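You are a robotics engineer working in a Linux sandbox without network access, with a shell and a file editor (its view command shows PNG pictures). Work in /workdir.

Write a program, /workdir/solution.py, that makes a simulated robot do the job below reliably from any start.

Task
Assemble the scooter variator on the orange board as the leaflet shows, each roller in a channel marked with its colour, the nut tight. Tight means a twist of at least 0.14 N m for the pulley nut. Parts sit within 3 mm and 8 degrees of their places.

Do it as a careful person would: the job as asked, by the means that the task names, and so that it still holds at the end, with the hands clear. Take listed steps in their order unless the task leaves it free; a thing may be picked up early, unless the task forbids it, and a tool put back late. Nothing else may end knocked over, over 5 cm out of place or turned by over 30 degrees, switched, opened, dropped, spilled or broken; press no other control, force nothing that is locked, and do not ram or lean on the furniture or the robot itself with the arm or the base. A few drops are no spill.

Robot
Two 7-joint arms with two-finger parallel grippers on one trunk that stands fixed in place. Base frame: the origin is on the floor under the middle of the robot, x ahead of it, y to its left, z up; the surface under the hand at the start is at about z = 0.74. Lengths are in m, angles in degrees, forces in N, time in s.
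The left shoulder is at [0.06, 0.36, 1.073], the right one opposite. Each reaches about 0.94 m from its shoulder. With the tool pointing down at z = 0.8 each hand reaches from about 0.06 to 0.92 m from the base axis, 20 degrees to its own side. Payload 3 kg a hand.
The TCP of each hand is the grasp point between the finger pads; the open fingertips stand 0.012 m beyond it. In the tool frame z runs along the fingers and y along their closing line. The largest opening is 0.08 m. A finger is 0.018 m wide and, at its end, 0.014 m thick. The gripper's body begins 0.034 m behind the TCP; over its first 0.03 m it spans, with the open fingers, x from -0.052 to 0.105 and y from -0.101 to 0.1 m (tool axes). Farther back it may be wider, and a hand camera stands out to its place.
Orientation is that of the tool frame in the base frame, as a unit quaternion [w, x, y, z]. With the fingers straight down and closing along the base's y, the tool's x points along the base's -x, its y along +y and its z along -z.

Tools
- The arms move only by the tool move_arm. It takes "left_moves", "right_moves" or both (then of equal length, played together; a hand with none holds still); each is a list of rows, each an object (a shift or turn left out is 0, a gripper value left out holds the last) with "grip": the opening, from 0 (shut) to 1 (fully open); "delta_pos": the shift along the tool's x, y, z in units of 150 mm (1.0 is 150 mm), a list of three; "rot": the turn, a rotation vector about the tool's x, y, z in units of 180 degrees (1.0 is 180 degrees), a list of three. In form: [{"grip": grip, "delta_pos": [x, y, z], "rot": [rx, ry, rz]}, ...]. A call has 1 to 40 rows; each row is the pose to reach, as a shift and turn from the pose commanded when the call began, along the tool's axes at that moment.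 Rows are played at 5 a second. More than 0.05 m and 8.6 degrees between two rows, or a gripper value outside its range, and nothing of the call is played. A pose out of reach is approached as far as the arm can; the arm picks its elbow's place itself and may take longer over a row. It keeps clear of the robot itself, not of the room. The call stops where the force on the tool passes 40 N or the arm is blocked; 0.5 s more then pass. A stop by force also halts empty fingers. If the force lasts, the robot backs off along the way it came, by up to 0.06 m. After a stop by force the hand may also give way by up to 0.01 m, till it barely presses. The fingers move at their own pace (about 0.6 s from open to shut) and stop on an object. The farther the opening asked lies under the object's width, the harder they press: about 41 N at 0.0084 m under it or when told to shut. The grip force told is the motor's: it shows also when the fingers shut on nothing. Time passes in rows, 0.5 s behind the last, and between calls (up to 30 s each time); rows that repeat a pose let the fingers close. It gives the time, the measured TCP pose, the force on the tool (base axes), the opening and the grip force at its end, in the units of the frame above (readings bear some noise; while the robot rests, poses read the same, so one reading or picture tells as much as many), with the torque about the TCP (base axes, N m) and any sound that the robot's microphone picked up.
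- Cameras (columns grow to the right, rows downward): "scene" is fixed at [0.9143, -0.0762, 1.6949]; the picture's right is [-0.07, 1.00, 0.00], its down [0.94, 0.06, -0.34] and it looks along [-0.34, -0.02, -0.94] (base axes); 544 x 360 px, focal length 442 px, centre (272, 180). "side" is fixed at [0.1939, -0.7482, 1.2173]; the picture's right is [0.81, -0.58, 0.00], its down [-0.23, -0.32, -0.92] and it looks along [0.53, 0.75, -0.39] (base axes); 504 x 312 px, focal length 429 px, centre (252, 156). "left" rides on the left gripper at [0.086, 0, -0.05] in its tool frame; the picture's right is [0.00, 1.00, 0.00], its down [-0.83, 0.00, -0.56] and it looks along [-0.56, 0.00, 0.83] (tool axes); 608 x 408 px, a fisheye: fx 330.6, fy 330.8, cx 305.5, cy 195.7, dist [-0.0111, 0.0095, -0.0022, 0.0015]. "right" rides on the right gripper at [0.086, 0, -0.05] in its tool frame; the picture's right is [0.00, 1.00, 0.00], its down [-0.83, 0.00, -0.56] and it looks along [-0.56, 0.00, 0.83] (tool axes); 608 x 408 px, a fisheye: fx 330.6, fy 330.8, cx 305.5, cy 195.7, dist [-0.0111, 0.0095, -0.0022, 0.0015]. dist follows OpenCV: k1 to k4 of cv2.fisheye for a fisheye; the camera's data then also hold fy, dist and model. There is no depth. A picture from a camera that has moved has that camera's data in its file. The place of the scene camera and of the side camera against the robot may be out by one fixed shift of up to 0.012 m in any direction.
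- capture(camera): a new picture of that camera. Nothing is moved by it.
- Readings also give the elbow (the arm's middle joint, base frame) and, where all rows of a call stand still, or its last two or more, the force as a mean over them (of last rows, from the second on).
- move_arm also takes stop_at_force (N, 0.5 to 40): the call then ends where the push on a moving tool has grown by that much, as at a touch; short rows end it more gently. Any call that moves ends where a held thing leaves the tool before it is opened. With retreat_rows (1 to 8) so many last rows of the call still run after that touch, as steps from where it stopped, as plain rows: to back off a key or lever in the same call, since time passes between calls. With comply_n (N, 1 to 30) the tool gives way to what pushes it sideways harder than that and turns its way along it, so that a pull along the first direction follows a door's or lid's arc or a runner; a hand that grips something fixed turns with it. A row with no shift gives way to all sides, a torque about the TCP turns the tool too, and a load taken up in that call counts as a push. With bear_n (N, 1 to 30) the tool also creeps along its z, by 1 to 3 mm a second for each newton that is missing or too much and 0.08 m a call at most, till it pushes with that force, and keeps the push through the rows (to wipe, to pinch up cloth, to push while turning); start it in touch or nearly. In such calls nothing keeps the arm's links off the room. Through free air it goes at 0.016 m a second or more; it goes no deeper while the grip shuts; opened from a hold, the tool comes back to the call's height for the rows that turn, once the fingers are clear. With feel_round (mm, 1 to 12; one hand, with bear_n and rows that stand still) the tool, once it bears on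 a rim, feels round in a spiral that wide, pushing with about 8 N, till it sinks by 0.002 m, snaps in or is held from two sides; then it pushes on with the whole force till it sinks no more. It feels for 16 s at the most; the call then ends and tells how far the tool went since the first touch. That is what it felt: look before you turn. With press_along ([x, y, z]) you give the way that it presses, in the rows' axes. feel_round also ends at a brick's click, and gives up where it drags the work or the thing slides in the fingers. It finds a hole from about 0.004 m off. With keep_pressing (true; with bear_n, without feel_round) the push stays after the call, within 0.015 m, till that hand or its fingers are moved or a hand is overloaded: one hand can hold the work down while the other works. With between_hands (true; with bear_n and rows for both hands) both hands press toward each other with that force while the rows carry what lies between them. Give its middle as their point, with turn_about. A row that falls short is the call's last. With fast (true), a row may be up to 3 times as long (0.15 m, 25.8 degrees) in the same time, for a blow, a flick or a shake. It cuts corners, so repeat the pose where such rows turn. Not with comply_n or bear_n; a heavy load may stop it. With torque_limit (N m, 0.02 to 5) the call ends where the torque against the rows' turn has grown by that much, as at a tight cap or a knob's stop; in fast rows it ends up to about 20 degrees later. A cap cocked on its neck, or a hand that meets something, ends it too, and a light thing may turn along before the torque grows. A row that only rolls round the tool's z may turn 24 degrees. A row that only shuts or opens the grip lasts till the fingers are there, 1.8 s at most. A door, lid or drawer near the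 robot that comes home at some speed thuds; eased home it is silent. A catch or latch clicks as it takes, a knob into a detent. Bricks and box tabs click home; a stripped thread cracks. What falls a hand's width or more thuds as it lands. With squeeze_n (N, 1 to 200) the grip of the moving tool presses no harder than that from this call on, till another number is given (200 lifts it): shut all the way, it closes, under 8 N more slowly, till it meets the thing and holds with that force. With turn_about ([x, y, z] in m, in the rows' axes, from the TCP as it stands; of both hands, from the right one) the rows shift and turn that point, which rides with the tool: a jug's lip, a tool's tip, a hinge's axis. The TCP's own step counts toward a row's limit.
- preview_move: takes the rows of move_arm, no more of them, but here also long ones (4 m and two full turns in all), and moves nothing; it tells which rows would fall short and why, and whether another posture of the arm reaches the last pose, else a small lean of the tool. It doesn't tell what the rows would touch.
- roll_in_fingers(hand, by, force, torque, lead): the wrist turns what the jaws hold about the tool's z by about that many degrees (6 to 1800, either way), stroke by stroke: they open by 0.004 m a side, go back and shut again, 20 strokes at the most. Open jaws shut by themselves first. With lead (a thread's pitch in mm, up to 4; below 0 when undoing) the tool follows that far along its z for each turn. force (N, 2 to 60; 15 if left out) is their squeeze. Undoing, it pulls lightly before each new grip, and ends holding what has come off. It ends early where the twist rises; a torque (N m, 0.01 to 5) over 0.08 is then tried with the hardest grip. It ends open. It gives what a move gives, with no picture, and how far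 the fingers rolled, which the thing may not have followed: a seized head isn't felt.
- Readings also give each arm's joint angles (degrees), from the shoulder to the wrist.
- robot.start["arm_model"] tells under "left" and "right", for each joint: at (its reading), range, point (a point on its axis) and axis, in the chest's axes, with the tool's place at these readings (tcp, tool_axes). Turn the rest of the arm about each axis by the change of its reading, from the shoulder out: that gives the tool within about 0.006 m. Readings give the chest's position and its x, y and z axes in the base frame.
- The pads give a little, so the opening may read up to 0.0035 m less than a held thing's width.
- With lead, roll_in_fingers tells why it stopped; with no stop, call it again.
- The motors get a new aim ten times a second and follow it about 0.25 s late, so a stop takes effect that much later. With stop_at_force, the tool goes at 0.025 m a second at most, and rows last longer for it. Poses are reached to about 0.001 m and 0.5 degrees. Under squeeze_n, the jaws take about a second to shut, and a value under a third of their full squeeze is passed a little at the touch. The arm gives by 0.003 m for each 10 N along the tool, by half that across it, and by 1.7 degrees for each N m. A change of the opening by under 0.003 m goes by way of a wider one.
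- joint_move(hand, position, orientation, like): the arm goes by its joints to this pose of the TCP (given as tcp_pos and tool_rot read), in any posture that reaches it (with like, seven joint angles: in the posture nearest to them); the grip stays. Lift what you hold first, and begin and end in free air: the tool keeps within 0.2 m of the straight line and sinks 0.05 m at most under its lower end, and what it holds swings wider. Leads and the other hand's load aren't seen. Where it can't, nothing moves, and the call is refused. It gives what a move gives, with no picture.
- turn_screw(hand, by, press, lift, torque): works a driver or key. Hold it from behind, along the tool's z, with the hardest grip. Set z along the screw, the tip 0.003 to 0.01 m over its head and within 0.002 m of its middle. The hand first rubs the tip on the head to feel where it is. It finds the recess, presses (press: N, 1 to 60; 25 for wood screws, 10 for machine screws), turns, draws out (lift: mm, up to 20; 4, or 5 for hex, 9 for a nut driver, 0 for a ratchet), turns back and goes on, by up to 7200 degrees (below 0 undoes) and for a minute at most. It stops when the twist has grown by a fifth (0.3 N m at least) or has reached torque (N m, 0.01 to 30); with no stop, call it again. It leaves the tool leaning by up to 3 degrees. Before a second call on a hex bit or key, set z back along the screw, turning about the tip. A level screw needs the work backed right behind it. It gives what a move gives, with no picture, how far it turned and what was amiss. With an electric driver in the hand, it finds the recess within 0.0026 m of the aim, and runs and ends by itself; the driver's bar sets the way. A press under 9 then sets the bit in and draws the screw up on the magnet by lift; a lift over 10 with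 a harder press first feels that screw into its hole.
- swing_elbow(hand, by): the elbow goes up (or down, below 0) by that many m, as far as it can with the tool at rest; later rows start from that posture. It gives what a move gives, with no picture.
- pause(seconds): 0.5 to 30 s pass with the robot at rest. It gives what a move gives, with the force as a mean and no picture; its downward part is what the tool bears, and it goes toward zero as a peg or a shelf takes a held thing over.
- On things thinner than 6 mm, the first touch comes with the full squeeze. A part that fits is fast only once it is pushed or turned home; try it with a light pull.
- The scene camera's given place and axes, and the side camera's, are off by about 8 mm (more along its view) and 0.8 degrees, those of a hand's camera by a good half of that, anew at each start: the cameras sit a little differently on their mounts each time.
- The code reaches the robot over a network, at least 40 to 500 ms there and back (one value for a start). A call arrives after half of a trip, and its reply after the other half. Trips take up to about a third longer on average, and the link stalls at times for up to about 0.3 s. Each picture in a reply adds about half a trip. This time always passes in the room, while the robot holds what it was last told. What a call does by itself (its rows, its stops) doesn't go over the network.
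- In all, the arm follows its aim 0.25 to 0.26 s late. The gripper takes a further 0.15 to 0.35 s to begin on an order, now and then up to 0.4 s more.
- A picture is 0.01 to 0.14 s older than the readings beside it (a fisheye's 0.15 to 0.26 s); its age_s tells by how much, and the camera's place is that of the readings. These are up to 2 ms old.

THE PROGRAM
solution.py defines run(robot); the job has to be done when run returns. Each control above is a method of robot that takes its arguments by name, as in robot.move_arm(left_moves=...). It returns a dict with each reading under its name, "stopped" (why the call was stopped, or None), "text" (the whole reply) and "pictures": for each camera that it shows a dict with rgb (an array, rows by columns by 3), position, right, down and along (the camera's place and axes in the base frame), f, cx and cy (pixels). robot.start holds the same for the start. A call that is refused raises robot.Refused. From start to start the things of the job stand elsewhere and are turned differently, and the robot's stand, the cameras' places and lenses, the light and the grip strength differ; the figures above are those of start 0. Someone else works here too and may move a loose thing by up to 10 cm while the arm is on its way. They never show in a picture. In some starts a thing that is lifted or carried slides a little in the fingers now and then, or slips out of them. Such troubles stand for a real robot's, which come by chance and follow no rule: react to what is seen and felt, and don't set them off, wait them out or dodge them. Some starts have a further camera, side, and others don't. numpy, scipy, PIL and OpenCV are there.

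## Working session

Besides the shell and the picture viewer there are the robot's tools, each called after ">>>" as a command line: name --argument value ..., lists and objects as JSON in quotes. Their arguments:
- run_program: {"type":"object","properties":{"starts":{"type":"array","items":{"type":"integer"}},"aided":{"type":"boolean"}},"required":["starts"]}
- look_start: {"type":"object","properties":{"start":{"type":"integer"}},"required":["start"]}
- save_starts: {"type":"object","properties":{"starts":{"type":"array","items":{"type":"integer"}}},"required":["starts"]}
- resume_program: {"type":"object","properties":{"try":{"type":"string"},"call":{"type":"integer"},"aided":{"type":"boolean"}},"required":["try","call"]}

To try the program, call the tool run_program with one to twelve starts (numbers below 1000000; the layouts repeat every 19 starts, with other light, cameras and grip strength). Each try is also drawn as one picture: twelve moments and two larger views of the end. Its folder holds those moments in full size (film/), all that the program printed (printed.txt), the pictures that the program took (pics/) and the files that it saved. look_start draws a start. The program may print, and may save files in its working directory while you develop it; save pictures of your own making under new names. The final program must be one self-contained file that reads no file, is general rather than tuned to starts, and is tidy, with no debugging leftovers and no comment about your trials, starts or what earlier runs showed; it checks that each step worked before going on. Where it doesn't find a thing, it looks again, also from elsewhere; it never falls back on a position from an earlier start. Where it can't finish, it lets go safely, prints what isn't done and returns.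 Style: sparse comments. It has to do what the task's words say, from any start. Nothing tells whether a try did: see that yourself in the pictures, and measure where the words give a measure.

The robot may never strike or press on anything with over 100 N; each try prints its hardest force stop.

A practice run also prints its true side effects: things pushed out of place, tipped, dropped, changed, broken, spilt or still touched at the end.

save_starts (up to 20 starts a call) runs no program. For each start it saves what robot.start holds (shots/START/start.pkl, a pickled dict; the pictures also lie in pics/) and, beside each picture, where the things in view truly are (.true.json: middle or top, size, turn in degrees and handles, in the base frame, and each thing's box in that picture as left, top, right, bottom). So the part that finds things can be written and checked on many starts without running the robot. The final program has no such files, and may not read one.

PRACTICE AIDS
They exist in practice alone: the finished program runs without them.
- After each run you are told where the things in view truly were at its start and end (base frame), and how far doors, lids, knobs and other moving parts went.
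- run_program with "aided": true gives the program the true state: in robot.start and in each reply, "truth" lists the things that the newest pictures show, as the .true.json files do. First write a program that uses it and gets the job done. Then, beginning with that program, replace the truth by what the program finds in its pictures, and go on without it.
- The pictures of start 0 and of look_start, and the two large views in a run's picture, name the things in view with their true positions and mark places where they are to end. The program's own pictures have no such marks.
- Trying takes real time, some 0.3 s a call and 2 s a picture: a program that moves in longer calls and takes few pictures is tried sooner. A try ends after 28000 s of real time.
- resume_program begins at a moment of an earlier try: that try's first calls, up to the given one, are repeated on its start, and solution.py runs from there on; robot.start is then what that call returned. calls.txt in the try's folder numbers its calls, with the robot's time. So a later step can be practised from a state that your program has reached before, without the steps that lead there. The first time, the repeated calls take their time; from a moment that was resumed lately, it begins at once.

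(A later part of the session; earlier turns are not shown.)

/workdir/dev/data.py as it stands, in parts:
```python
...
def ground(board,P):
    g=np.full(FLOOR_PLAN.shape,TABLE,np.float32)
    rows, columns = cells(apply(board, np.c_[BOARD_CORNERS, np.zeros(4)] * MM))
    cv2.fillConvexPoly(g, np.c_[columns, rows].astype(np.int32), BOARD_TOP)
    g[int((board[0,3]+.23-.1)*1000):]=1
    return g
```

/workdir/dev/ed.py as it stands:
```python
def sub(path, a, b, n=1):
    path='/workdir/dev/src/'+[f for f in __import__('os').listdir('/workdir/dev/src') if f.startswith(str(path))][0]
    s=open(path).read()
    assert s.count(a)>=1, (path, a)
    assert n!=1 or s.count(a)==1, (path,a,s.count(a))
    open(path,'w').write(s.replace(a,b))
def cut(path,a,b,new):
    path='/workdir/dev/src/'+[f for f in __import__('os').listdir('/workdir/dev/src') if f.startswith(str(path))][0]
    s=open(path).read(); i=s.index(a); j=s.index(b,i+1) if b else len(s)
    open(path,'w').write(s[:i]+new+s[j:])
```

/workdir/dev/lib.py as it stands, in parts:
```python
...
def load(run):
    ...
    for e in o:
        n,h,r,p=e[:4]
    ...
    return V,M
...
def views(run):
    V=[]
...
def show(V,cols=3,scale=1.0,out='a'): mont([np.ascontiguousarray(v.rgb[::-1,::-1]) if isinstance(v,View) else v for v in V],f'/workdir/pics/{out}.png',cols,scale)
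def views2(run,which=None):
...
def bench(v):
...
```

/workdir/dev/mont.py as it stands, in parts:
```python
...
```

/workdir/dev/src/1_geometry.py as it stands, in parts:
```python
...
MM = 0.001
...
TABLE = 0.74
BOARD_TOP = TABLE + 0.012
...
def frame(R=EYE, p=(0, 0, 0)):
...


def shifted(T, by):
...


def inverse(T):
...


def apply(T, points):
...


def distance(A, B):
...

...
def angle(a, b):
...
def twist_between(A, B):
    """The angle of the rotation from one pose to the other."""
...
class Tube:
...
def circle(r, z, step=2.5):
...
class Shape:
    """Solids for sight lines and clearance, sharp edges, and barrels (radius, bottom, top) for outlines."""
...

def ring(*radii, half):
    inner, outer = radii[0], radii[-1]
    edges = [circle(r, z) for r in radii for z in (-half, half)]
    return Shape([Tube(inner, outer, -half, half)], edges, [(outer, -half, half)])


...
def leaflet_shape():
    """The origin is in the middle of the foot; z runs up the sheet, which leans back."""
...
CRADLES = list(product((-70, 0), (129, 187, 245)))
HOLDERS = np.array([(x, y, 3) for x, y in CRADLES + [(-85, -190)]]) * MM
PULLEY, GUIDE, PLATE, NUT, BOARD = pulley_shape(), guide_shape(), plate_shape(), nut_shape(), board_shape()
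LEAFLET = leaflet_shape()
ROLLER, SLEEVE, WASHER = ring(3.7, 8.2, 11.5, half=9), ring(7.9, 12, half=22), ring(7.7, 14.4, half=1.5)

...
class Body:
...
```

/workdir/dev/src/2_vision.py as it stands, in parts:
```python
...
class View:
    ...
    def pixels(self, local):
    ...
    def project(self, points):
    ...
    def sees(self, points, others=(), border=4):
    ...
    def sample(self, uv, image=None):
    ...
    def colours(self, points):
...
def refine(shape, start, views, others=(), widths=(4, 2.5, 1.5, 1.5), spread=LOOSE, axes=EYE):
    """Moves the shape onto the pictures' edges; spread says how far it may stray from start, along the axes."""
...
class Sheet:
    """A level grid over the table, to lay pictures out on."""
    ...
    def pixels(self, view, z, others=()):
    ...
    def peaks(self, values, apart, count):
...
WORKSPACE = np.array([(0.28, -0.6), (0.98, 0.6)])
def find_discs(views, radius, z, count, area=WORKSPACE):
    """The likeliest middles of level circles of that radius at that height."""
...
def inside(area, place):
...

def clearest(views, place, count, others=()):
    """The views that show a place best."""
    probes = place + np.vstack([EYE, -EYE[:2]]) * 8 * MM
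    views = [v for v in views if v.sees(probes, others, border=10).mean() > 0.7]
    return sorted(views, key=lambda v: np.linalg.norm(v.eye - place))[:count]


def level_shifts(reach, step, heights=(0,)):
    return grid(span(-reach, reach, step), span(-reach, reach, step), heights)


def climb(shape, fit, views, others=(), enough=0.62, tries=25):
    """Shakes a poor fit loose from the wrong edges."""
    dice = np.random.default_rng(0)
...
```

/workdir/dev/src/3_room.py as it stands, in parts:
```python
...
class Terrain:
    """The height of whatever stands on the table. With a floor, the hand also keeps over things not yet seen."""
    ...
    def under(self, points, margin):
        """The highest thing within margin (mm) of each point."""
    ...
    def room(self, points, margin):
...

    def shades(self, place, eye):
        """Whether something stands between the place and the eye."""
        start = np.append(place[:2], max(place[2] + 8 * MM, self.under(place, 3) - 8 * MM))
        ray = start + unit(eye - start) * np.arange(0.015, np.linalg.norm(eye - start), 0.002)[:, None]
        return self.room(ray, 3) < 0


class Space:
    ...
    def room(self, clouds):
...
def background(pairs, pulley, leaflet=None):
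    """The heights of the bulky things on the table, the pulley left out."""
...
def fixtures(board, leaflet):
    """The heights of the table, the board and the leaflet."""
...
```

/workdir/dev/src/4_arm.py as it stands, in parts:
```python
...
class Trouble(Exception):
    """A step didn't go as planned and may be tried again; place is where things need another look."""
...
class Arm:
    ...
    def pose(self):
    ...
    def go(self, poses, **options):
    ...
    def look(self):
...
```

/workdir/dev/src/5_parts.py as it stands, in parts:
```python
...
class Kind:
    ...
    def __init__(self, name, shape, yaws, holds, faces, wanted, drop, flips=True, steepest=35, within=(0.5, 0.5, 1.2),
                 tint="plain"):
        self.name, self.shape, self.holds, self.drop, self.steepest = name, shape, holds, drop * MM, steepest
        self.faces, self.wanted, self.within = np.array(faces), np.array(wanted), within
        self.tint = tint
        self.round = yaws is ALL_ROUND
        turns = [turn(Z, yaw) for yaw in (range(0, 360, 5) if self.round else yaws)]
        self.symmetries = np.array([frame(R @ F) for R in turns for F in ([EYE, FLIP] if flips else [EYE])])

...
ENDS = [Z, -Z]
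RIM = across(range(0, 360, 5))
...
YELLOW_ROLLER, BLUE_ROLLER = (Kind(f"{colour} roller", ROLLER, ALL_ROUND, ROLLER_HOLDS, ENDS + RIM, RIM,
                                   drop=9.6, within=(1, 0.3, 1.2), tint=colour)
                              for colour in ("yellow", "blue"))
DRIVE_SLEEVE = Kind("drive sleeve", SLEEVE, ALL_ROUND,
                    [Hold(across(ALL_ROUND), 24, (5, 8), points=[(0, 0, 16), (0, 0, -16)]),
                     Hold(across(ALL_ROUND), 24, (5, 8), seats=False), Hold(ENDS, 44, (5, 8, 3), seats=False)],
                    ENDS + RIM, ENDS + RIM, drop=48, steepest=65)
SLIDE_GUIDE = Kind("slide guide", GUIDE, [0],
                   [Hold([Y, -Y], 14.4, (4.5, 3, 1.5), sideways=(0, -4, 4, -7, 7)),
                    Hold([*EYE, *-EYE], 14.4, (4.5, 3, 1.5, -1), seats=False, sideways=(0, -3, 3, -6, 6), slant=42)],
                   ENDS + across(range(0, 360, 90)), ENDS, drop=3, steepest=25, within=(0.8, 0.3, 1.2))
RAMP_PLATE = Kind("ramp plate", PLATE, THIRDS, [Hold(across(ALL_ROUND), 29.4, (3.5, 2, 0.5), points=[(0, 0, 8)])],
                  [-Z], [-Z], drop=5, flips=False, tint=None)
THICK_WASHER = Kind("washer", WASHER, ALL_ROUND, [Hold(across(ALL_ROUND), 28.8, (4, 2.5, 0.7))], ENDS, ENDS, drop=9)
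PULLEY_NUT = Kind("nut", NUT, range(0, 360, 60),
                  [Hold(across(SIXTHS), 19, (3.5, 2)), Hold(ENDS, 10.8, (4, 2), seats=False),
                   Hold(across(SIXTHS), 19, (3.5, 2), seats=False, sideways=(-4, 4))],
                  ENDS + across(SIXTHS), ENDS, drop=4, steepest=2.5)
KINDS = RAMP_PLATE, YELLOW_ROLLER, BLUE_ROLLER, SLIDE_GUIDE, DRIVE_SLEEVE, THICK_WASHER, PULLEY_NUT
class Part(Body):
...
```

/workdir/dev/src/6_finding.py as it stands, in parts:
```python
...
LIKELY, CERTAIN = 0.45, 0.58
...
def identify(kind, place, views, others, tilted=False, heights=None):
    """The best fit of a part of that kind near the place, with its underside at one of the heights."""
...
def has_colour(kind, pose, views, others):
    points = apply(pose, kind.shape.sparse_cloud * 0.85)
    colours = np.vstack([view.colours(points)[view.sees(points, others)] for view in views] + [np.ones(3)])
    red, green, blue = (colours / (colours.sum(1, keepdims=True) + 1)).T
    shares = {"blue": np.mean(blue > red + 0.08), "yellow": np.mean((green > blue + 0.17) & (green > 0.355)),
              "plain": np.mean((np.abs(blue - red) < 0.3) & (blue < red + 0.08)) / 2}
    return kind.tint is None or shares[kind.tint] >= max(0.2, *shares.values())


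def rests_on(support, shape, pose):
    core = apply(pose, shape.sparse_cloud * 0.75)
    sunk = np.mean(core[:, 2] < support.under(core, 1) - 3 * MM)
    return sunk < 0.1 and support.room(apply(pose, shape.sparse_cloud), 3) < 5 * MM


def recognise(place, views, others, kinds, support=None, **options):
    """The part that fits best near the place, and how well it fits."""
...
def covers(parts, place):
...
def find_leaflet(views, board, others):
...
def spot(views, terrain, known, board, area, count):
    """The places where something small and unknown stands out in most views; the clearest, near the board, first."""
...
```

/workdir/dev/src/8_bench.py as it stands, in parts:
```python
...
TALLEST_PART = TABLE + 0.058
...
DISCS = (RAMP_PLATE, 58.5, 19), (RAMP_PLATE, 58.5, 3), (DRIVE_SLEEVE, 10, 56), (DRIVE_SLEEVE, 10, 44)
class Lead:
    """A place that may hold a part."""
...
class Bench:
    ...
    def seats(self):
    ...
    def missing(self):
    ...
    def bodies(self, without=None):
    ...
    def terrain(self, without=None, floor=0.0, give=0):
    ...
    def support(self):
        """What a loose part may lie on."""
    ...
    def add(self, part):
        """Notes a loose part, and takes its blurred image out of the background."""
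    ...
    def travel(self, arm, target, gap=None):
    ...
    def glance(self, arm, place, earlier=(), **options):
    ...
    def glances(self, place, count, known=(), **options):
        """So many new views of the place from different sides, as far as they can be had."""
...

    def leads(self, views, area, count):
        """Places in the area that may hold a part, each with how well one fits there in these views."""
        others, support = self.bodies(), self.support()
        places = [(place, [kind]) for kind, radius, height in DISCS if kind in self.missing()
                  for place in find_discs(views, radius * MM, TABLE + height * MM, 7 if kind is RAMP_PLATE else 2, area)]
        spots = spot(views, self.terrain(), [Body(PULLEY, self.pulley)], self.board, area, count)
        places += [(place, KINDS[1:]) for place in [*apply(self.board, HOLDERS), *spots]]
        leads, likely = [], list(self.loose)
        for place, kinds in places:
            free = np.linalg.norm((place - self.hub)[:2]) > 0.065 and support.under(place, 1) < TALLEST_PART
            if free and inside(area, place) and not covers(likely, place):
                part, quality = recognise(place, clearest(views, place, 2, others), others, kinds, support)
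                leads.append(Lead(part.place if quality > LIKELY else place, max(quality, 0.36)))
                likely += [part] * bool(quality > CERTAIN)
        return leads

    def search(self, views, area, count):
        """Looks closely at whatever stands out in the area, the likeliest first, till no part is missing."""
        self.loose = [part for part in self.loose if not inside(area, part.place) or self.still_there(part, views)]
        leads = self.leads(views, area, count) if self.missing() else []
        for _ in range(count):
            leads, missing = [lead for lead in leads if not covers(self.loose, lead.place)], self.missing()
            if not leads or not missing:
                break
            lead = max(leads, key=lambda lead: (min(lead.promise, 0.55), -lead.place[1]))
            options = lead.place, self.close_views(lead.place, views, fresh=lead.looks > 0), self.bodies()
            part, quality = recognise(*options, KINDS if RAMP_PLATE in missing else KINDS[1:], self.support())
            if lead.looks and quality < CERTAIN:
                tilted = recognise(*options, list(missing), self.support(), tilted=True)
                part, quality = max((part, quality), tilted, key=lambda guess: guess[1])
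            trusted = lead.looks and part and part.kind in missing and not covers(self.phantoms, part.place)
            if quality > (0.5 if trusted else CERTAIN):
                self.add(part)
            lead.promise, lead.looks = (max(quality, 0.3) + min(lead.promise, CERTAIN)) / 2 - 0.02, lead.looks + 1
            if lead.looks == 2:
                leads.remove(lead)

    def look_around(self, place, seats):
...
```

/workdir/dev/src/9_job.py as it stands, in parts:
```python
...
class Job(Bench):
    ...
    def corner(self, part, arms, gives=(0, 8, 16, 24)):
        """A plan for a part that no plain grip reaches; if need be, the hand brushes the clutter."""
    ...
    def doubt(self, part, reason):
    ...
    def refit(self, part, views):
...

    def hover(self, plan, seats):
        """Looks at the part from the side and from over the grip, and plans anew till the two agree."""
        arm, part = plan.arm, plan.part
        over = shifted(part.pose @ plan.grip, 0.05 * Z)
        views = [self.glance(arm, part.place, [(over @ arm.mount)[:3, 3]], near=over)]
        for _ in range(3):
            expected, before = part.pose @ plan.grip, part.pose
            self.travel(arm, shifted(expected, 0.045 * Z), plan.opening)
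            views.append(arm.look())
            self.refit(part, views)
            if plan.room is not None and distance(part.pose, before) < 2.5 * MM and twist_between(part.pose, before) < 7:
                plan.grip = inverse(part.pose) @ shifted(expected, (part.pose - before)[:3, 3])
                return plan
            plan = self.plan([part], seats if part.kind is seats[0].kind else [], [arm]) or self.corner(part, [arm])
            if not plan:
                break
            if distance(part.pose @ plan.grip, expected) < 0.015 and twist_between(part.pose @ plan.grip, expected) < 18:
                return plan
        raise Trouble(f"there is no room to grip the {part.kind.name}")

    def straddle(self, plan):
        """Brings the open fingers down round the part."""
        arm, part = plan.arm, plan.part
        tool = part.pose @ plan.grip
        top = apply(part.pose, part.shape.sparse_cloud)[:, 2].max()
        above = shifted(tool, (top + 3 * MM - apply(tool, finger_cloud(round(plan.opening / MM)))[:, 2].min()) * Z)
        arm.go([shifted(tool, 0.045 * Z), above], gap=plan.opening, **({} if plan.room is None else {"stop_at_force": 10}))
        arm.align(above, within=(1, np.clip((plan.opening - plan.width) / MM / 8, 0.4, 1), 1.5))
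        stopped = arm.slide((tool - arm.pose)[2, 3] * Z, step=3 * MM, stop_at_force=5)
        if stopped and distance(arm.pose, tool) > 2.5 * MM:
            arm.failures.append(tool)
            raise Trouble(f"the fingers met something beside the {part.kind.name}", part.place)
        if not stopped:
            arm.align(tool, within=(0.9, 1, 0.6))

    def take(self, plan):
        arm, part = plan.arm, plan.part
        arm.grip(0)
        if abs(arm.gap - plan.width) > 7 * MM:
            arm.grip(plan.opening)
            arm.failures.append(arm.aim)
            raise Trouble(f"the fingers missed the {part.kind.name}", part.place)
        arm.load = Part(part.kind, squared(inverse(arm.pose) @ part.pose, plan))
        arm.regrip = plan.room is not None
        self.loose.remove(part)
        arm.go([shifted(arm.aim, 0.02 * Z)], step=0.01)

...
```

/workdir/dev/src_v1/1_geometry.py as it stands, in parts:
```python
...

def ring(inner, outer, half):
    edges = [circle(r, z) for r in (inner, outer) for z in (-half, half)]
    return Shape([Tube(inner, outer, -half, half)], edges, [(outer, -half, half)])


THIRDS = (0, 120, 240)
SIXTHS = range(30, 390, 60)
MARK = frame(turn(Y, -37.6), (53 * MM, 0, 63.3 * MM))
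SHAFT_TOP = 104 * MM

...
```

View /workdir/pics/a.png

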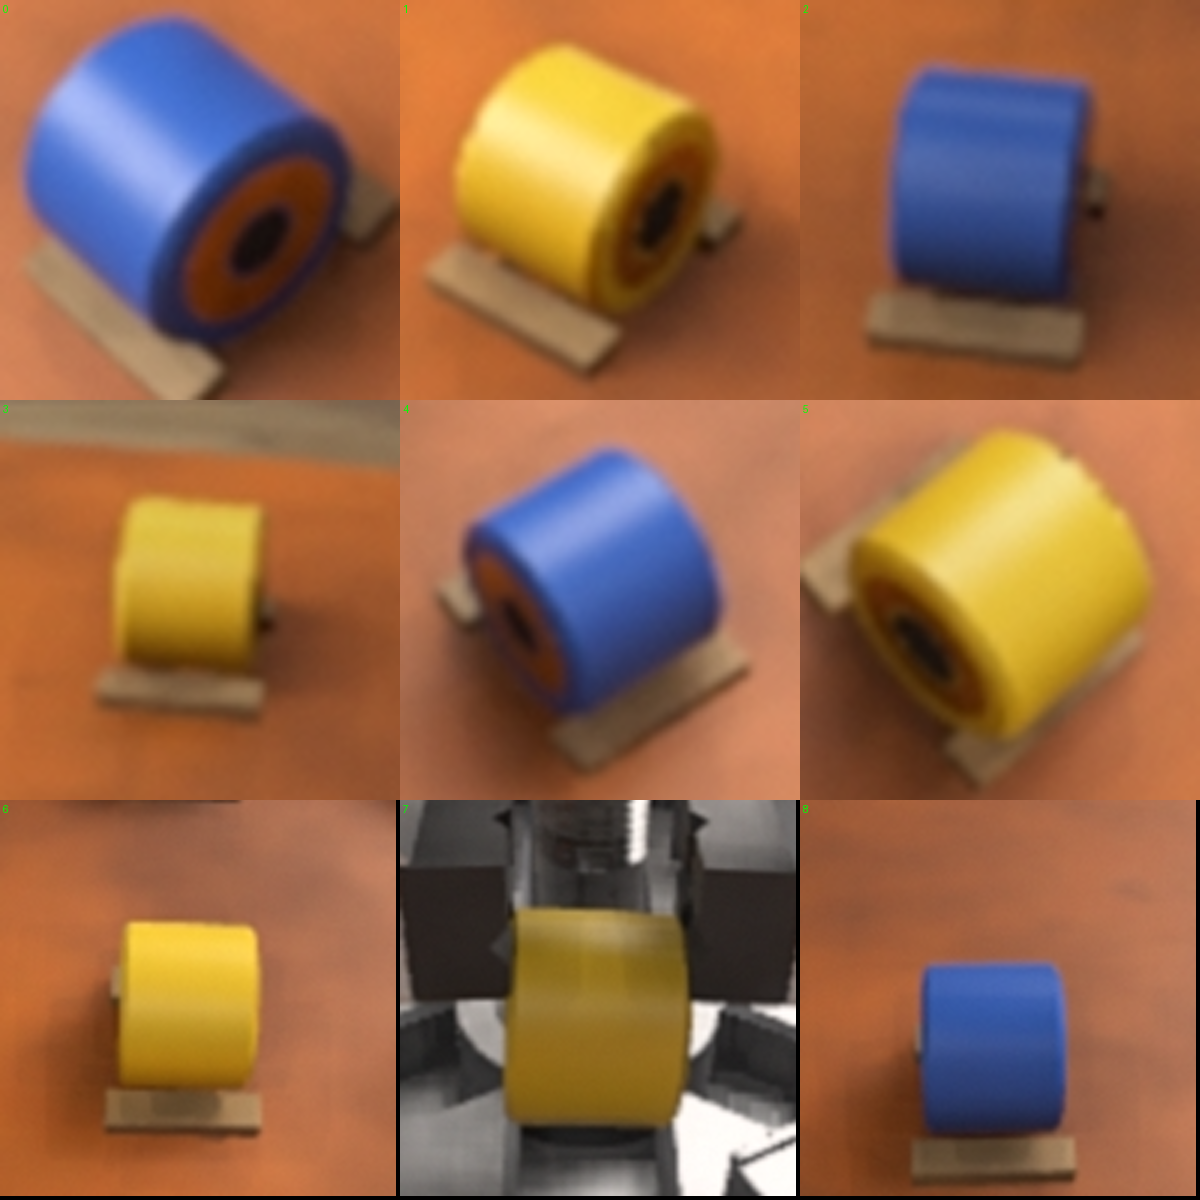

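```bash
cd /workdir/dev; cat > w4.py <<'E'
from lib import *
V=views2('020_start24',which=[18,20,40,29]); b=bench(V[40]); b.clutter=np.load('/workdir/runs/020_start24/ground.npz')['g']; b.ground=fixtures(b.board,None)
f=identify(SLIDE_GUIDE,np.array([.754,.178,.755]),[V[20],V[18]],b.bodies()); print(f.quality,f.count,f.pose[:3,3]*1000,V[20].eye,V[18].eye, b.support().under(f.pose[:3,3],3))
def roller(bev,rim,radii=(3.7,8.2)):
    edges=[circle(r,z) for r in radii for z in (-9,9)]+[circle(11.5-rim,z) for z in (bev-9,9-bev)]
    return Shape([Tube(3.7,11.5-rim,bev-9,9-bev),Tube(3.7,10,-9,9)],edges,[(11.5,-8,8)])
M={'old':ROLLER,'.3':roller(.3,.3),'.5':roller(.5,.5),'.7,.3':roller(.7,.3),'.3,.7':roller(.3,.7),'1,0':roller(1,0.0),'3.3':roller(.4,.3,(3.3,8.2)),'7.8':roller(.4,.3,(3.7,7.8)),'8.6':roller(.4,.3,(3.7,8.6))}
Q={k:[] for k in M}; Dz={k:[] for k in M}
for st in (19,24,26,27,29,31,33,36,37):
    D=pickle.load(open(f'/workdir/runs/020_start{st}/views.pkl','rb'))
    n=next(i for i,d in enumerate(D) if d['board'] is not None); m=min(n+22,len(D)-1)
    V=views2(f'020_start{st}',range(n,m+1)); b=bench(V[m]); V=[v for v in V if v]
    for p in b.loose:
        if p.shape is ROLLER:
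            o=b.bodies(without=p); W=clearest(V,p.place,2,o)
            for k,s in M.items():
                f=refine(s,p.pose,W,o); Q[k].append(f.quality); Dz[k].append(f.pose[2,3])
for k in M: print(k,np.percentile(Q[k],[0,10,50,90]),np.mean(Dz[k])*1000,np.std(Dz[k])*1000)
E
python3 w4.py
```

```text
0.8000076102678784 139 [745.79 176.98 767.99] [0.59 0.13 1.06] [0.54 0.17 1.1 ] 0.752
old [0.46 0.52 0.61 0.69] 763.5283816013929 0.7250318428971625
.3 [0.55 0.6  0.67 0.76] 763.7845248213035 0.6275174466029212
.5 [0.57 0.6  0.68 0.74] 764.092381425364 0.6904835557150408
.7,.3 [0.54 0.6  0.68 0.75] 764.1163750189006 0.7140275071356843
.3,.7 [0.56 0.61 0.68 0.76] 764.0175937351571 0.6379386314619376
1,0 [0.51 0.56 0.66 0.76] 763.9887749724312 0.790879114391184
3.3 [0.58 0.59 0.68 0.75] 763.8539478686334 0.655633041964382
7.8 [0.56 0.59 0.69 0.75] 763.850558330515 0.617196291441508
8.6 [0.56 0.59 0.65 0.72] 763.8344895526747 0.6170920684319406
```

```bash
cd /workdir/dev
python3 - <<'E'
from ed import *
sub(1,'''def ring(*radii, half):
    inner, outer = radii[0], radii[-1]
    edges = [circle(r, z) for r in radii for z in (-half, half)]
    return Shape([Tube(inner, outer, -half, half)], edges, [(outer, -half, half)])
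''','''def ring(inner, outer, half):
    edges = [circle(r, z) for r in (inner, outer) for z in (-half, half)]
    return Shape([Tube(inner, outer, -half, half)], edges, [(outer, -half, half)])


def roller_shape():
    edges = [circle(r, side * z) for r, z in ((3.6, 9), (8, 9), (11.1, 8.6)) for side in (1, -1)]
    return Shape([Tube(3.6, 11.5, -8, 8), Tube(3.6, 10.6, -9, 9)], edges, [(11.5, -8, 8)])
''')
sub(1,'''LEAFLET = leaflet_shape()
ROLLER, SLEEVE, WASHER = ring(3.7, 8.2, 11.5, half=9), ring(7.9, 12, half=22), ring(7.7, 14.4, half=1.5)''',
'''LEAFLET, ROLLER, SLEEVE, WASHER = leaflet_shape(), roller_shape(), ring(7.9, 12, 22), ring(7.7, 14.4, 1.5)''')
sub(1,'''HOLDERS = np.array([(x, y, 3) for x, y in CRADLES + [(-85, -190)]]) * MM''','''HOLDERS = np.array([(x, y, 11) for x, y in CRADLES + [(-85, -190)]]) * MM''')
cut(2,'def clearest(','def level_shifts','''def clearest(views, place, count, others=()):
    """The views that show a place best, from different sides if it can be."""
    probes = place + np.vstack([EYE, -EYE[:2]]) * 8 * MM
    costs = {view: np.linalg.norm(view.eye - place) for view in views if view.sees(probes, others, border=10).mean() > 0.7}
    chosen = []
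    while costs and len(chosen) < count:
        chosen.append(min(costs, key=costs.get))
        costs = {view: cost + 0.006 * max(25 - angle(view.eye - place, chosen[-1].eye - place), 0)
                 for view, cost in costs.items() if view is not chosen[-1]}
    return chosen


''')
sub(5,'ENDS + RIM, ENDS + RIM, drop=48, steepest=65)','ENDS + RIM, ENDS + RIM, drop=48, steepest=65, tint="shiny")')
sub(5,'ENDS, drop=4, steepest=2.5)','ENDS, drop=4, steepest=2.5, tint="shiny")')
sub(6,'''              "plain": np.mean((np.abs(blue - red) < 0.3) & (blue < red + 0.08)) / 2}
    return kind.tint is None or shares[kind.tint] >= max(0.2, *shares.values())''',
'''              "plain": np.mean((np.abs(blue - red) < 0.3) & (blue < red + 0.08)) / 2}
    shares["shiny"] = min(3 * shares["plain"], 0.25)
    return kind.tint is None or shares[kind.tint] >= max(0.2, shares["blue"], shares["yellow"], shares["plain"] * (kind.tint != "shiny"))''')
E
cat > w5.py <<'E'
# colour statistics of true parts
from lib import *
TN={'yellow roller':YELLOW_ROLLER,'blue roller':BLUE_ROLLER,'drive sleeve':DRIVE_SLEEVE,'slide guide':SLIDE_GUIDE,'ramp plate':RAMP_PLATE,'thick washer':THICK_WASHER,'pulley nut':PULLEY_NUT}
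S={}
for run in [f'020_start{s}' for s in (19,24,26,27,29,31,33,36,37)]+[f'019_start{s}' for s in (0,5,7,10,12,13,14,17,18)]:
    D=pickle.load(open(f'/workdir/runs/{run}/views.pkl','rb'))
    n=next(i for i,d in enumerate(D) if d['board'] is not None); m=next((i for i,d in enumerate(D) if d['load']),len(D))-3
    V=views2(run,range(14,m+1)); b=bench(V[m]); V=[v for v in V if v]
    if run=='020_start36': b.loose.append(Part(DRIVE_SLEEVE,frame(p=(.6095,-.0225,.774))))
    for p in b.loose:
        o=b.bodies(without=p)
        for v in clearest(V,p.place,2,o):
            points = apply(p.pose, p.shape.sparse_cloud * 0.85); c=v.colours(points)[v.sees(points,o)]
            red, green, blue = (c / (c.sum(1, keepdims=True) + 1)).T
            S.setdefault(p.kind.name,[]).append((np.mean(blue > red + 0.08), np.mean((green > blue + 0.17) & (green > 0.355)), np.mean((np.abs(blue - red) < 0.3) & (blue < red + 0.08)) / 2))
for k,a in S.items(): print(k,len(a),*np.percentile(a,[0,5,50,95,100],axis=0).T)
E
python3 w5.py
```

```text
drive sleeve 32 [0. 0. 0. 0. 0.] [0. 0. 0. 0. 0.] [0.13 0.14 0.43 0.5  0.5 ]
nut 34 [0. 0. 0. 0. 0.] [0. 0. 0. 0. 0.] [0.23 0.35 0.48 0.5  0.5 ]
slide guide 106 [0. 0. 0. 0. 0.] [0.   0.   0.   0.   0.03] [0.   0.48 0.5  0.5  0.5 ]
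ramp plate 30 [0. 0. 0. 0. 0.] [0.02 0.07 0.21 0.82 0.91] [0.39 0.42 0.44 0.47 0.47]
yellow roller 108 [0. 0. 0. 0. 0.] [0.56 0.64 0.84 1.   1.  ] [0.   0.   0.06 0.11 0.18]
blue roller 106 [0.51 0.67 0.82 1.   1.  ] [0. 0. 0. 0. 0.] [0.   0.   0.04 0.08 0.13]
washer 34 [0. 0. 0. 0. 0.] [0. 0. 0. 0. 0.] [0.   0.44 0.49 0.5  0.5 ]
```

```bash
cd /workdir/dev; python3 - <<'E'
from ed import *
cut(6,'    shares = {"blue"','def rests_on','''    shares = {"orange": 0.2, "blue": np.mean(blue > red + 0.08), "yellow": np.mean((green > blue + 0.17) & (green > 0.355)),
              "plain": np.mean((np.abs(blue - red) < 0.3) & (blue < red + 0.08)) / 2}
    return max(shares, key=shares.get) in kind.tints


''')
sub(5,'tint="plain"):','tints=("plain",)):')
sub(5,'self.tint = tint','self.tints = tints')
sub(5,'tint=colour)','tints=(colour,))')
sub(5,'steepest=65, tint="shiny")','steepest=65, tints=("plain", "orange"))')
sub(5,'steepest=2.5, tint="shiny")','steepest=2.5)')
sub(5,'flips=False, tint=None)','flips=False, tints=("plain", "yellow", "orange"))')
cut(8,'    def leads(','    def search(','''    def leads(self, views, area, count):
        """Places in the area that may hold a part, each with how well one fits there in these views."""
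        others, support = self.bodies(), self.support()
        places = [(place, [kind], 0.35) for kind, radius, height in DISCS if kind in self.missing()
                  for place in find_discs(views, radius * MM, TABLE + height * MM, 7 if kind is RAMP_PLATE else 2, area)]
        places += [(place, KINDS[1:], 0.48) for place in apply(self.board, HOLDERS)]
        spots = spot(views, self.terrain(), [Body(PULLEY, self.pulley)], self.board, area, count)
        places += [(place, KINDS[1:], 0.34 + 0.14 * 0.94 ** rank) for rank, place in enumerate(spots)]
        leads, likely = [], list(self.loose)
        for place, kinds, promise in places:
            free = np.linalg.norm((place - self.hub)[:2]) > 0.065 and support.under(place, 1) < TALLEST_PART
            if free and inside(area, place) and not covers(likely, place):
                part, quality = recognise(place, clearest(views, place, 2, others), others, kinds, support)
                leads.append(Lead(part.place if quality > LIKELY else place, max(quality, promise)))
                likely += [part] * bool(quality > CERTAIN)
        return leads

''')
E
cat > w6.py <<'E'
from lib import *
from collections import Counter
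def setup(run):
    D=pickle.load(open(f'/workdir/runs/{run}/views.pkl','rb'))
    n=next(i for i,d in enumerate(D) if d['board'] is not None)
    V=views2(run,range(n+1)); b=bench(V[n]); b.loose=[]; V=V[:n]
    if run=='020_start24': V=V[14:]
    T={}
    for d in D[:n+25]:
        for t in d['truth'] or []:
            if 'centre' in t and t['name'].split()[-1] in('roller','sleeve','guide','plate','washer','nut'):
                c=np.array(t['centre'])
                if all(np.linalg.norm(c-x)>.012 for x in T.get(t['name'],[])): T.setdefault(t['name'],[]).append(c)
    P=[Body(PULLEY,b.pulley)]; leaf=find_leaflet(V,b.board,P)
    pairs=[V[2:4][::-1],V[4:6][::-1],V[9:11],V[11:13]]
    b.ground,b.clutter=fixtures(b.board,leaf),background(pairs,b.pulley,leaf)
    return b,V,T
if __name__=='__main__':
  for run in sys.argv[1:]:
    b,V,T=setup(run); t=time.time(); L=sorted(b.leads(V,WORKSPACE,45),key=lambda l:-l.promise)
    out=[]
    for n,cs in T.items():
        for c in cs:
            k=[i for i,l in enumerate(L) if np.linalg.norm((l.place-c)[:2])<(.03 if 'plate' in n else .016)]
            if not k or k[0]>14: out.append(f"{n}{np.round(c[:2]*1000)} rank {k[:1]} p={L[k[0]].promise if k else 0:.2f}")
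    print(run,len(L),sum(map(len,T.values())),f'{time.time()-t:.0f}s',out,flush=True)
E
(python3 w6.py 020_start{19,24,26,27,29,31,33,36,37} > o1.txt 2>&1 &) ; python3 w6.py 019_start{0,5,7,10,12,13,14,17,18} > o2.txt 2>&1; sleep 20; cat o1.txt o2.txt
```

```text
Still running in the background as job /tmp/bash_jobs.1000/e8185483fdb3 (pid 6203).
```

```bash
cd /workdir/dev; cat o1.txt o2.txt; ls /tmp/bash_jobs.1000/e8185483fdb3; ps aux | grep w6 | head
```

```text
020_start19 54 13 65s []
020_start24 52 13 71s []
020_start26 53 13 71s []
020_start27 42 13 62s []
020_start29 44 13 59s []
020_start31 45 13 58s []
020_start33 48 13 54s []
020_start36 46 13 62s ['pulley nut[ 663. -405.] rank [15] p=0.41']
020_start37 44 13 64s []
019_start0 53 13 68s []
019_start5 52 13 68s []
019_start7 50 13 66s []
019_start10 46 13 62s []
019_start12 45 13 60s []
019_start13 57 13 63s []
019_start14 52 13 60s ['pulley nut[494. -22.] rank [15] p=0.48']
019_start17 48 13 54s []
019_start18 44 13 64s ['pulley nut[ 360. -310.] rank [] p=0.00']
pid
rc
stderr
stdout
waiter
agent     6239  0.0  0.0   4320  2664 ?        S    00:05   0:00 grep w6
```

```bash
cd /workdir/dev; grep -E "nut" ../runs/019_start18/log.txt | grep -E "ADD|\[ *3[56]" | head -5 | cut -c1-170; python3 - <<'E'
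from ed import *
cut(9,'    def hover(','    def straddle(','''    def hover(self, plan, seats):
        """Looks at the part from the side and from over the grip, and plans anew till the two agree."""
        arm, part, views = plan.arm, plan.part, []
        for _ in range(3):
            expected, before = part.pose @ plan.grip, part.pose
            over = shifted(expected, 0.045 * Z)
            eye = (over @ arm.mount)[:3, 3]
            blind = Terrain(self.clutter, []).shades(part.place, eye, margin=12) and plan.room is not None
            if not views:
                views.append(self.glance(arm, part.place, [] if blind else [eye], near=over))
            if blind:
                views += self.glances(part.place, 1, views, near=over)
            else:
                self.travel(arm, over, plan.opening)
                views.append(arm.look())
            self.refit(part, views)
            if plan.room is not None and distance(part.pose, before) < 2.5 * MM and twist_between(part.pose, before) < 7:
                plan.grip = inverse(part.pose) @ shifted(expected, (part.pose - before)[:3, 3])
                return plan
            plan = self.plan([part], seats if part.kind is seats[0].kind else [], [arm]) or self.corner(part, [arm])
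            if not plan:
                break
            if distance(part.pose @ plan.grip, expected) < 0.015 and twist_between(part.pose @ plan.grip, expected) < 18:
                return plan
        raise Trouble(f"there is no room to grip the {part.kind.name}")

''')
sub(9,'''        arm.go([shifted(tool, 0.045 * Z), above], gap''','''        if distance(arm.aim, shifted(tool, 0.045 * Z)) > 0.016 or twist_between(arm.aim, tool) > 19:
            self.travel(arm, shifted(tool, 0.045 * Z), plan.opening)
        arm.go([shifted(tool, 0.045 * Z), above], gap''')
sub(3,'def shades(self, place, eye):','def shades(self, place, eye, margin=3):')
sub(3,'return self.room(ray, 3) < 0','return self.room(ray, margin) < 0')
sub(8,'''            if lead.looks and quality < CERTAIN:
                tilted = recognise(*options, list(missing), self.support(), tilted=True)
                part, quality = max((part, quality), tilted, key=lambda guess: guess[1])
            trusted = lead.looks and part and part.kind in missing and not covers(self.phantoms, part.place)
            if quality > (0.5 if trusted else CERTAIN):
                self.add(part)
''','''            trusted = lead.looks and part and part.kind in missing and not covers(self.phantoms, part.place)
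            if lead.looks and quality < CERTAIN:
                tilted = recognise(*options, list(missing), self.support(), tilted=True)
                part, quality = tilted if tilted[1] > CERTAIN else (part, quality)
            if quality > (0.5 if trusted else CERTAIN):
                self.add(part)
''')
E
cat > w7.py <<'E'
from lib import *
for run,i,pl in (('020_start24',82,(.886,.1666,.747)),('020_start24',83,(.886,.1666,.747)),('020_start27',52,(.8296,.3908,.7478)),('020_start37',None,(.786,.2543,.7474)),('020_start36',None,(.803,.152,.7473)),('020_start33',None,(.654,.3506,.747))):
    D=pickle.load(open(f'/workdir/runs/{run}/views.pkl','rb'))
    if i is None: i=next(k for k,d in enumerate(D) if d['load'])-2
    v=views2(run,[i])[i]; g=pickle.load(open(f'/workdir/runs/{run}/state.pkl','rb'))[2]
    print(run,i,v.eye,[bool(Terrain(g,[]).shades(np.array(pl),v.eye,m)) for m in (1,3,6,12,20)])
E
python3 w7.py; grep -hE "True ->" ../runs/0{19,20}_*/log.txt | awk '{for(i=1;i<=NF;i++) if($i ~ /^q=/){q=substr($i,3); if(q>0.5) print}}' | cut -c1-150
```

```text
  ADD nut [796.9  -0.3 749.1] r[-101.2   12.4   76.9] 
  ADD nut [740.  292.4 757.4] r[ 28.5 -83.5 119.4] 
  ADD nut [711.9 279.7 756.1] r[-86.1  50.3  45. ] 
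020_start24 82 [0.8  0.22 0.83] [True, True, True, True, True]
020_start24 83 [0.89 0.17 0.92] [False, False, False, False, False]
020_start27 52 [0.76 0.41 0.86] [True, True, True, True, True]
020_start37 51 [0.77 0.16 0.85] [False, False, False, False, False]
020_start36 60 [0.79 0.07 0.86] [False, False, False, False, False]
020_start33 64 [0.69 0.43 0.85] [False, False, False, False, False]
  recognise [660.4 140.2] v38,39 True -> yellow roller q=0.56 <yellow roller [-0.3  0.2  0.2] tilt 90>
  recognise [788.3 163.4] v31,32 True -> drive sleeve q=0.54 <drive sleeve [-0.1 -1.7 -2.3] tilt 77>
  recognise [560.  223.7] v34,35 True -> yellow roller q=0.54 <yellow roller [-0.9 -0.  -0.8] tilt 90>
  recognise [629.6 338.8] v37,38 True -> blue roller q=0.57 <blue roller [-0.3  0.4 -1.4] tilt 90>
  recognise [ 842. -198.] v45,46 True -> washer q=0.59 <ramp plate [-91.8 -82.4   8.6] tilt 0>
  recognise [609.1 124.7] v35,36 True -> yellow roller q=0.50 <yellow roller [-2.5  0.7  0.7] tilt 90>
  recognise [862.5 343.6] v210,211 True -> drive sleeve q=0.58 <orange t-shirt [-25.4 122.6  20. ] tilt None>
  recognise [ 660.3 -398.2] v45,46 True -> nut q=0.71 <pulley nut [-0.5 -0.2  0.2] tilt 47>
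  recognise [810.3  53.3] v47,48 True -> washer q=0.70 <variator pulley [-93.6 -54.7  54.9] tilt 0>
  recognise [810.1 168. ] v95,96 True -> washer q=0.63 <slide guide [-11.3 115.2 -10.2] tilt 0>
  recognise [756.1 276. ] v106,107 True -> nut q=0.50 <slide guide [ 46.  -38.4 -10.4] tilt 0>
  recognise [812.1 168. ] v118,119 True -> washer q=0.60 <slide guide [-14.2 111.1  -5.7] tilt 0>
  recognise [710.1 292. ] v133,134 True -> nut q=0.51 <slide guide [ 65.8 -36.5  -7.4] tilt 0>
  recognise [812.1 168. ] v142,143 True -> washer q=0.57 <slide guide [-13.6 103.8  -6.3] tilt 0>
  recognise [810.1 174. ] v184,185 True -> washer q=0.59 <slide guide [-22.2  95.1  -6.3] tilt 0>
  recognise [525.2 -82.2] v55,56 True -> washer q=0.54 <thick washer [ 59.3 -67.   10.9] tilt 0>
  recognise [862.1 235. ] v122,123 True -> drive sleeve q=0.62 <drive sleeve [-82.9 -67.3   4.9] tilt 0>
  recognise [763. 172.] v50,51 True -> drive sleeve q=0.60 <drive sleeve [ 0.1 -0.4 -0.9] tilt 0>
  recognise [631. 340.] v34,35 True -> blue roller q=0.52 <blue roller [-0.3 -0.  -1. ] tilt 90>
  recognise [786.  162.6] v40,41 True -> drive sleeve q=0.67 <drive sleeve [ 0.   0.6 -0.8] tilt 77>
  recognise [609.6 240.6] v33,34 True -> yellow roller q=0.57 <yellow roller [-0.3  0.5 -0.7] tilt 90>
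  recognise [ 663.5 -400.5] v38,39 True -> nut q=0.63 <pulley nut [-0.8 -0.2  1.1] tilt 47>
  recognise [743.4 191.1] v44,45 True -> washer q=0.56 <slide guide [ 70.3 -36.5 -12.4] tilt 0>
```

```bash
cd /workdir/dev; python3 - <<'E'
from ed import *
cut(8,'            trusted = lead.looks','            lead.promise, lead.looks','''            if lead.looks and quality < CERTAIN:
                tilted = recognise(*options, list(missing), self.support(), tilted=True)
                part, quality = max((part, quality), tilted, key=lambda guess: guess[1])
            if part:
                doubts = sum(covers([phantom], part.place) for phantom in self.phantoms)
                if quality > (0.5 if lead.looks and part.kind in missing else CERTAIN) + 0.08 * min(doubts, 2):
                    self.add(part)
''')
sub(9,'''            raise Trouble(f"the fingers missed the {part.kind.name}", part.place)''','''            self.doubt(part, "wasn't between the fingers")''')
sub(9,'''            blind = Terrain(self.clutter, []).shades(part.place, eye, margin=12) and plan.room is not None''','''            blind = Terrain(self.clutter, []).shades(part.place, eye)''')
sub(3,'def shades(self, place, eye, margin=3):','def shades(self, place, eye):')
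sub(3,'return self.room(ray, margin) < 0','return self.room(ray, 3) < 0')
E
cat > w8.py <<'E'
from w6 import *
b,V,T=setup('019_start18')
p=np.array([.36,-.31,.745]); print([(v.n,round(np.linalg.norm(v.eye-p),2),v.project(p).round()) for v in V if v.sees(p[None],b.bodies())[0]])
S=spot(V,b.terrain(),[Body(PULLEY,b.pulley)],b.board,WORKSPACE,150); print([(k,s) for k,s in enumerate(S) if np.linalg.norm(s-p)<.03])
show([v for v in clearest(V,p,3)],3,1.0)
E
python3 w8.py
```

```text
[(7, np.float64(0.37), array([100.,  63.])), (8, np.float64(0.31), array([358.,  46.])), (14, np.float64(0.6), array([455., 398.])), (15, np.float64(0.65), array([227., 326.])), (23, np.float64(0.57), array([521., 282.])), (24, np.float64(0.59), array([522., 358.]))]
[(46, array([ 0.36, -0.31,  0.76]))]
```

View /workdir/pics/a.png

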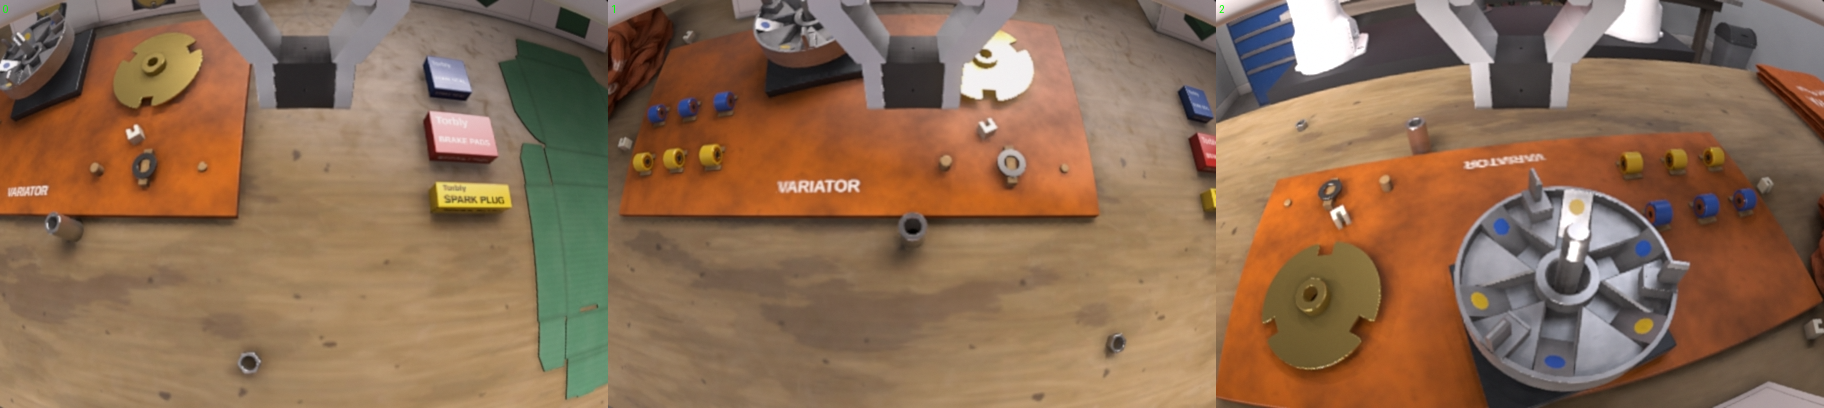

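```bash
cd /workdir/dev; cat > w9.py <<'E'
from lib import *
for run in sys.argv[1:]:
    D=pickle.load(open(f'/workdir/runs/{run}/views.pkl','rb'))
    n=next(i for i,d in enumerate(D) if d['board'] is not None)
    V=views2(run,range(n))[:n]
    c=next(np.array(t['centre']) for d in D for t in d['truth'] or [] if t['name']=='pulley nut')
    z=TABLE+(.0107 if c[2]<.75 else .0227); out=[]
    for r in (7.05,8.5):
        C=find_discs(V,r*MM,z,60); d=[np.linalg.norm((x-c)[:2]) for x in C]; k=int(np.argmin(d)); out.append(f'{k}:{d[k]*1000:.0f}')
    print(run,c,out,flush=True)
E
(python3 w9.py 020_start{19,24,26,27,29,31,33,36,37} > o1.txt 2>&1 &) ; python3 w9.py 019_start{0,5,7,10,12,13,14,17,18} > o2.txt 2>&1; sleep 5; cat o1.txt o2.txt
```

```text
020_start19 [ 0.78 -0.37  0.76] ['1:1', '1:1']
020_start24 [ 0.79 -0.38  0.76] ['1:3', '1:3']
020_start26 [ 0.68 -0.24  0.76] ['0:1', '0:1']
020_start27 [0.57 0.08 0.76] ['5:1', '8:1']
020_start29 [0.44 0.13 0.74] ['2:0', '2:0']
020_start31 [ 0.58 -0.01  0.76] ['1:1', '2:1']
020_start33 [ 0.49 -0.02  0.74] ['0:0', '3:0']
020_start36 [ 0.66 -0.41  0.75] ['30:17', '34:17']
020_start37 [ 0.36 -0.31  0.74] ['27:0', '37:0']
019_start0 [ 0.78 -0.37  0.76] ['0:1', '0:1']
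019_start5 [ 0.79 -0.38  0.76] ['5:0', '6:0']
019_start7 [ 0.68 -0.24  0.76] ['0:1', '0:1']
019_start10 [0.44 0.13 0.74] ['4:2', '6:0']
019_start12 [ 0.58 -0.01  0.76] ['2:1', '2:1']
019_start13 [ 0.57 -0.28  0.76] ['8:0', '9:0']
019_start14 [ 0.49 -0.02  0.74] ['7:0', '7:0']
019_start17 [ 0.66 -0.41  0.75] ['29:23', '31:21']
019_start18 [ 0.36 -0.31  0.74] ['18:3', '29:3']
```

```bash
cd /workdir/dev; cat > w9.py <<'E'
from lib import *
def fd(views, radius, z, count, area=WORKSPACE):
    sheet = Sheet(*area, 2 * MM)
    n = round(radius / sheet.step) + 5
    u, v = np.mgrid[-n:n + 1, -n:n + 1].astype(np.float32)
    band = np.exp(-0.5 * ((np.hypot(u, v) - radius / sheet.step) / 1.5) ** 2)
    phase = 2 * np.arctan2(v, u)
    total = np.zeros(sheet.shape, np.float32); cover=0
    for view in views:
        uv, seen = sheet.pixels(view, z)
        image = view.sample(uv, cv2.GaussianBlur(view.rgb, (0, 0), 0.8)).astype(np.float32)
        level = cv2.blur(image.max(2), (5, 5))[..., None] + 25
        gu, gv = (cv2.Sobel(image, cv2.CV_32F, *d, scale=1 / 8) / level for d in ((0, 1), (1, 0)))
        weight = cv2.erode(seen, np.ones((3, 3))) / ((gu * gu + gv * gv).sum(2) + 0.05 ** 2)
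        total += cv2.filter2D((gu * gu - gv * gv).sum(2) * weight, -1, band * np.cos(phase))
        total += cv2.filter2D(2 * (gu * gv).sum(2) * weight, -1, band * np.sin(phase))
        cover = cover + cv2.filter2D(seen, -1, band/band.sum())
    return [[np.append(xy, z) for xy, _ in sheet.peaks((total/w).astype(np.float32), 0.02, count)] for w in (1,np.sqrt(cover+1),cover+3)]
for run in sys.argv[1:]:
    D=pickle.load(open(f'/workdir/runs/{run}/views.pkl','rb'))
    n=next(i for i,d in enumerate(D) if d['board'] is not None)
    V=views2(run,range(n))[:n]; out=[]
    for name,r,zf,W in (('pulley nut',7.5,lambda z:TABLE+(.0107 if z<.75 else .0227),V),('drive sleeve',10,lambda z:TABLE+(.044 if z<.768 else .056),V),('ramp plate',58.5,lambda z:TABLE+(.003 if z<.75 else .019),V),('variator pulley',63.5,lambda z:BOARD_TOP+.068,V[:14])):
        c=next(np.array(t['centre']) for d in D for t in d['truth'] or [] if t['name']==name); o=[]
        for C in fd(W,r*MM,zf(c[2]),60):
            d=[np.linalg.norm((x-c)[:2]) for x in C]; k=int(np.argmin(d)); o.append(f'{k}' if d[k]<.016 else '-')
        out.append(name[-5:]+':'+'/'.join(o))
    print(run,*out,flush=True)
E
(python3 w9.py 020_start{19,24,26,27,29,31,33,36,37} > o1.txt 2>&1 &) ; python3 w9.py 019_start{0,5,7,10,12,13,14,17,18} > o2.txt 2>&1; sleep 5; cat o1.txt o2.txt
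```

```text
020_start19 y nut:1/1/1 leeve:0/0/0 plate:1/0/0 ulley:0/0/0
020_start24 y nut:1/1/1 leeve:0/0/0 plate:0/0/0 ulley:0/0/0
020_start26 y nut:0/0/0 leeve:0/0/0 plate:4/1/0 ulley:0/0/0
020_start27 y nut:7/1/1 leeve:1/1/0 plate:0/0/0 ulley:0/0/0
020_start29 y nut:2/0/0 leeve:-/-/- plate:0/0/0 ulley:0/0/0
020_start31 y nut:1/1/1 leeve:1/0/0 plate:0/0/0 ulley:0/0/0
020_start33 y nut:0/0/0 leeve:0/0/0 plate:0/0/0 ulley:0/0/0
020_start36 y nut:-/-/- leeve:0/0/0 plate:0/0/0 ulley:0/0/0
019_start0 y nut:0/0/0 leeve:0/0/0 plate:1/0/0 ulley:0/0/0
019_start5 y nut:5/2/2 leeve:0/0/0 plate:0/0/0 ulley:0/0/0
019_start7 y nut:0/0/0 leeve:0/0/0 plate:5/0/0 ulley:0/0/0
019_start10 y nut:4/0/0 leeve:-/-/- plate:0/0/0 ulley:0/0/0
019_start12 y nut:2/2/2 leeve:1/0/0 plate:0/0/0 ulley:0/0/0
019_start13 y nut:9/2/1 leeve:13/1/0 plate:2/0/0 ulley:0/0/0
019_start14 y nut:7/3/0 leeve:0/0/0 plate:0/0/0 ulley:0/0/0
019_start17 y nut:-/-/- leeve:0/0/0 plate:0/0/0 ulley:1/0/0
019_start18 y nut:20/7/1 leeve:1/0/0 plate:0/0/0 ulley:0/0/0
```

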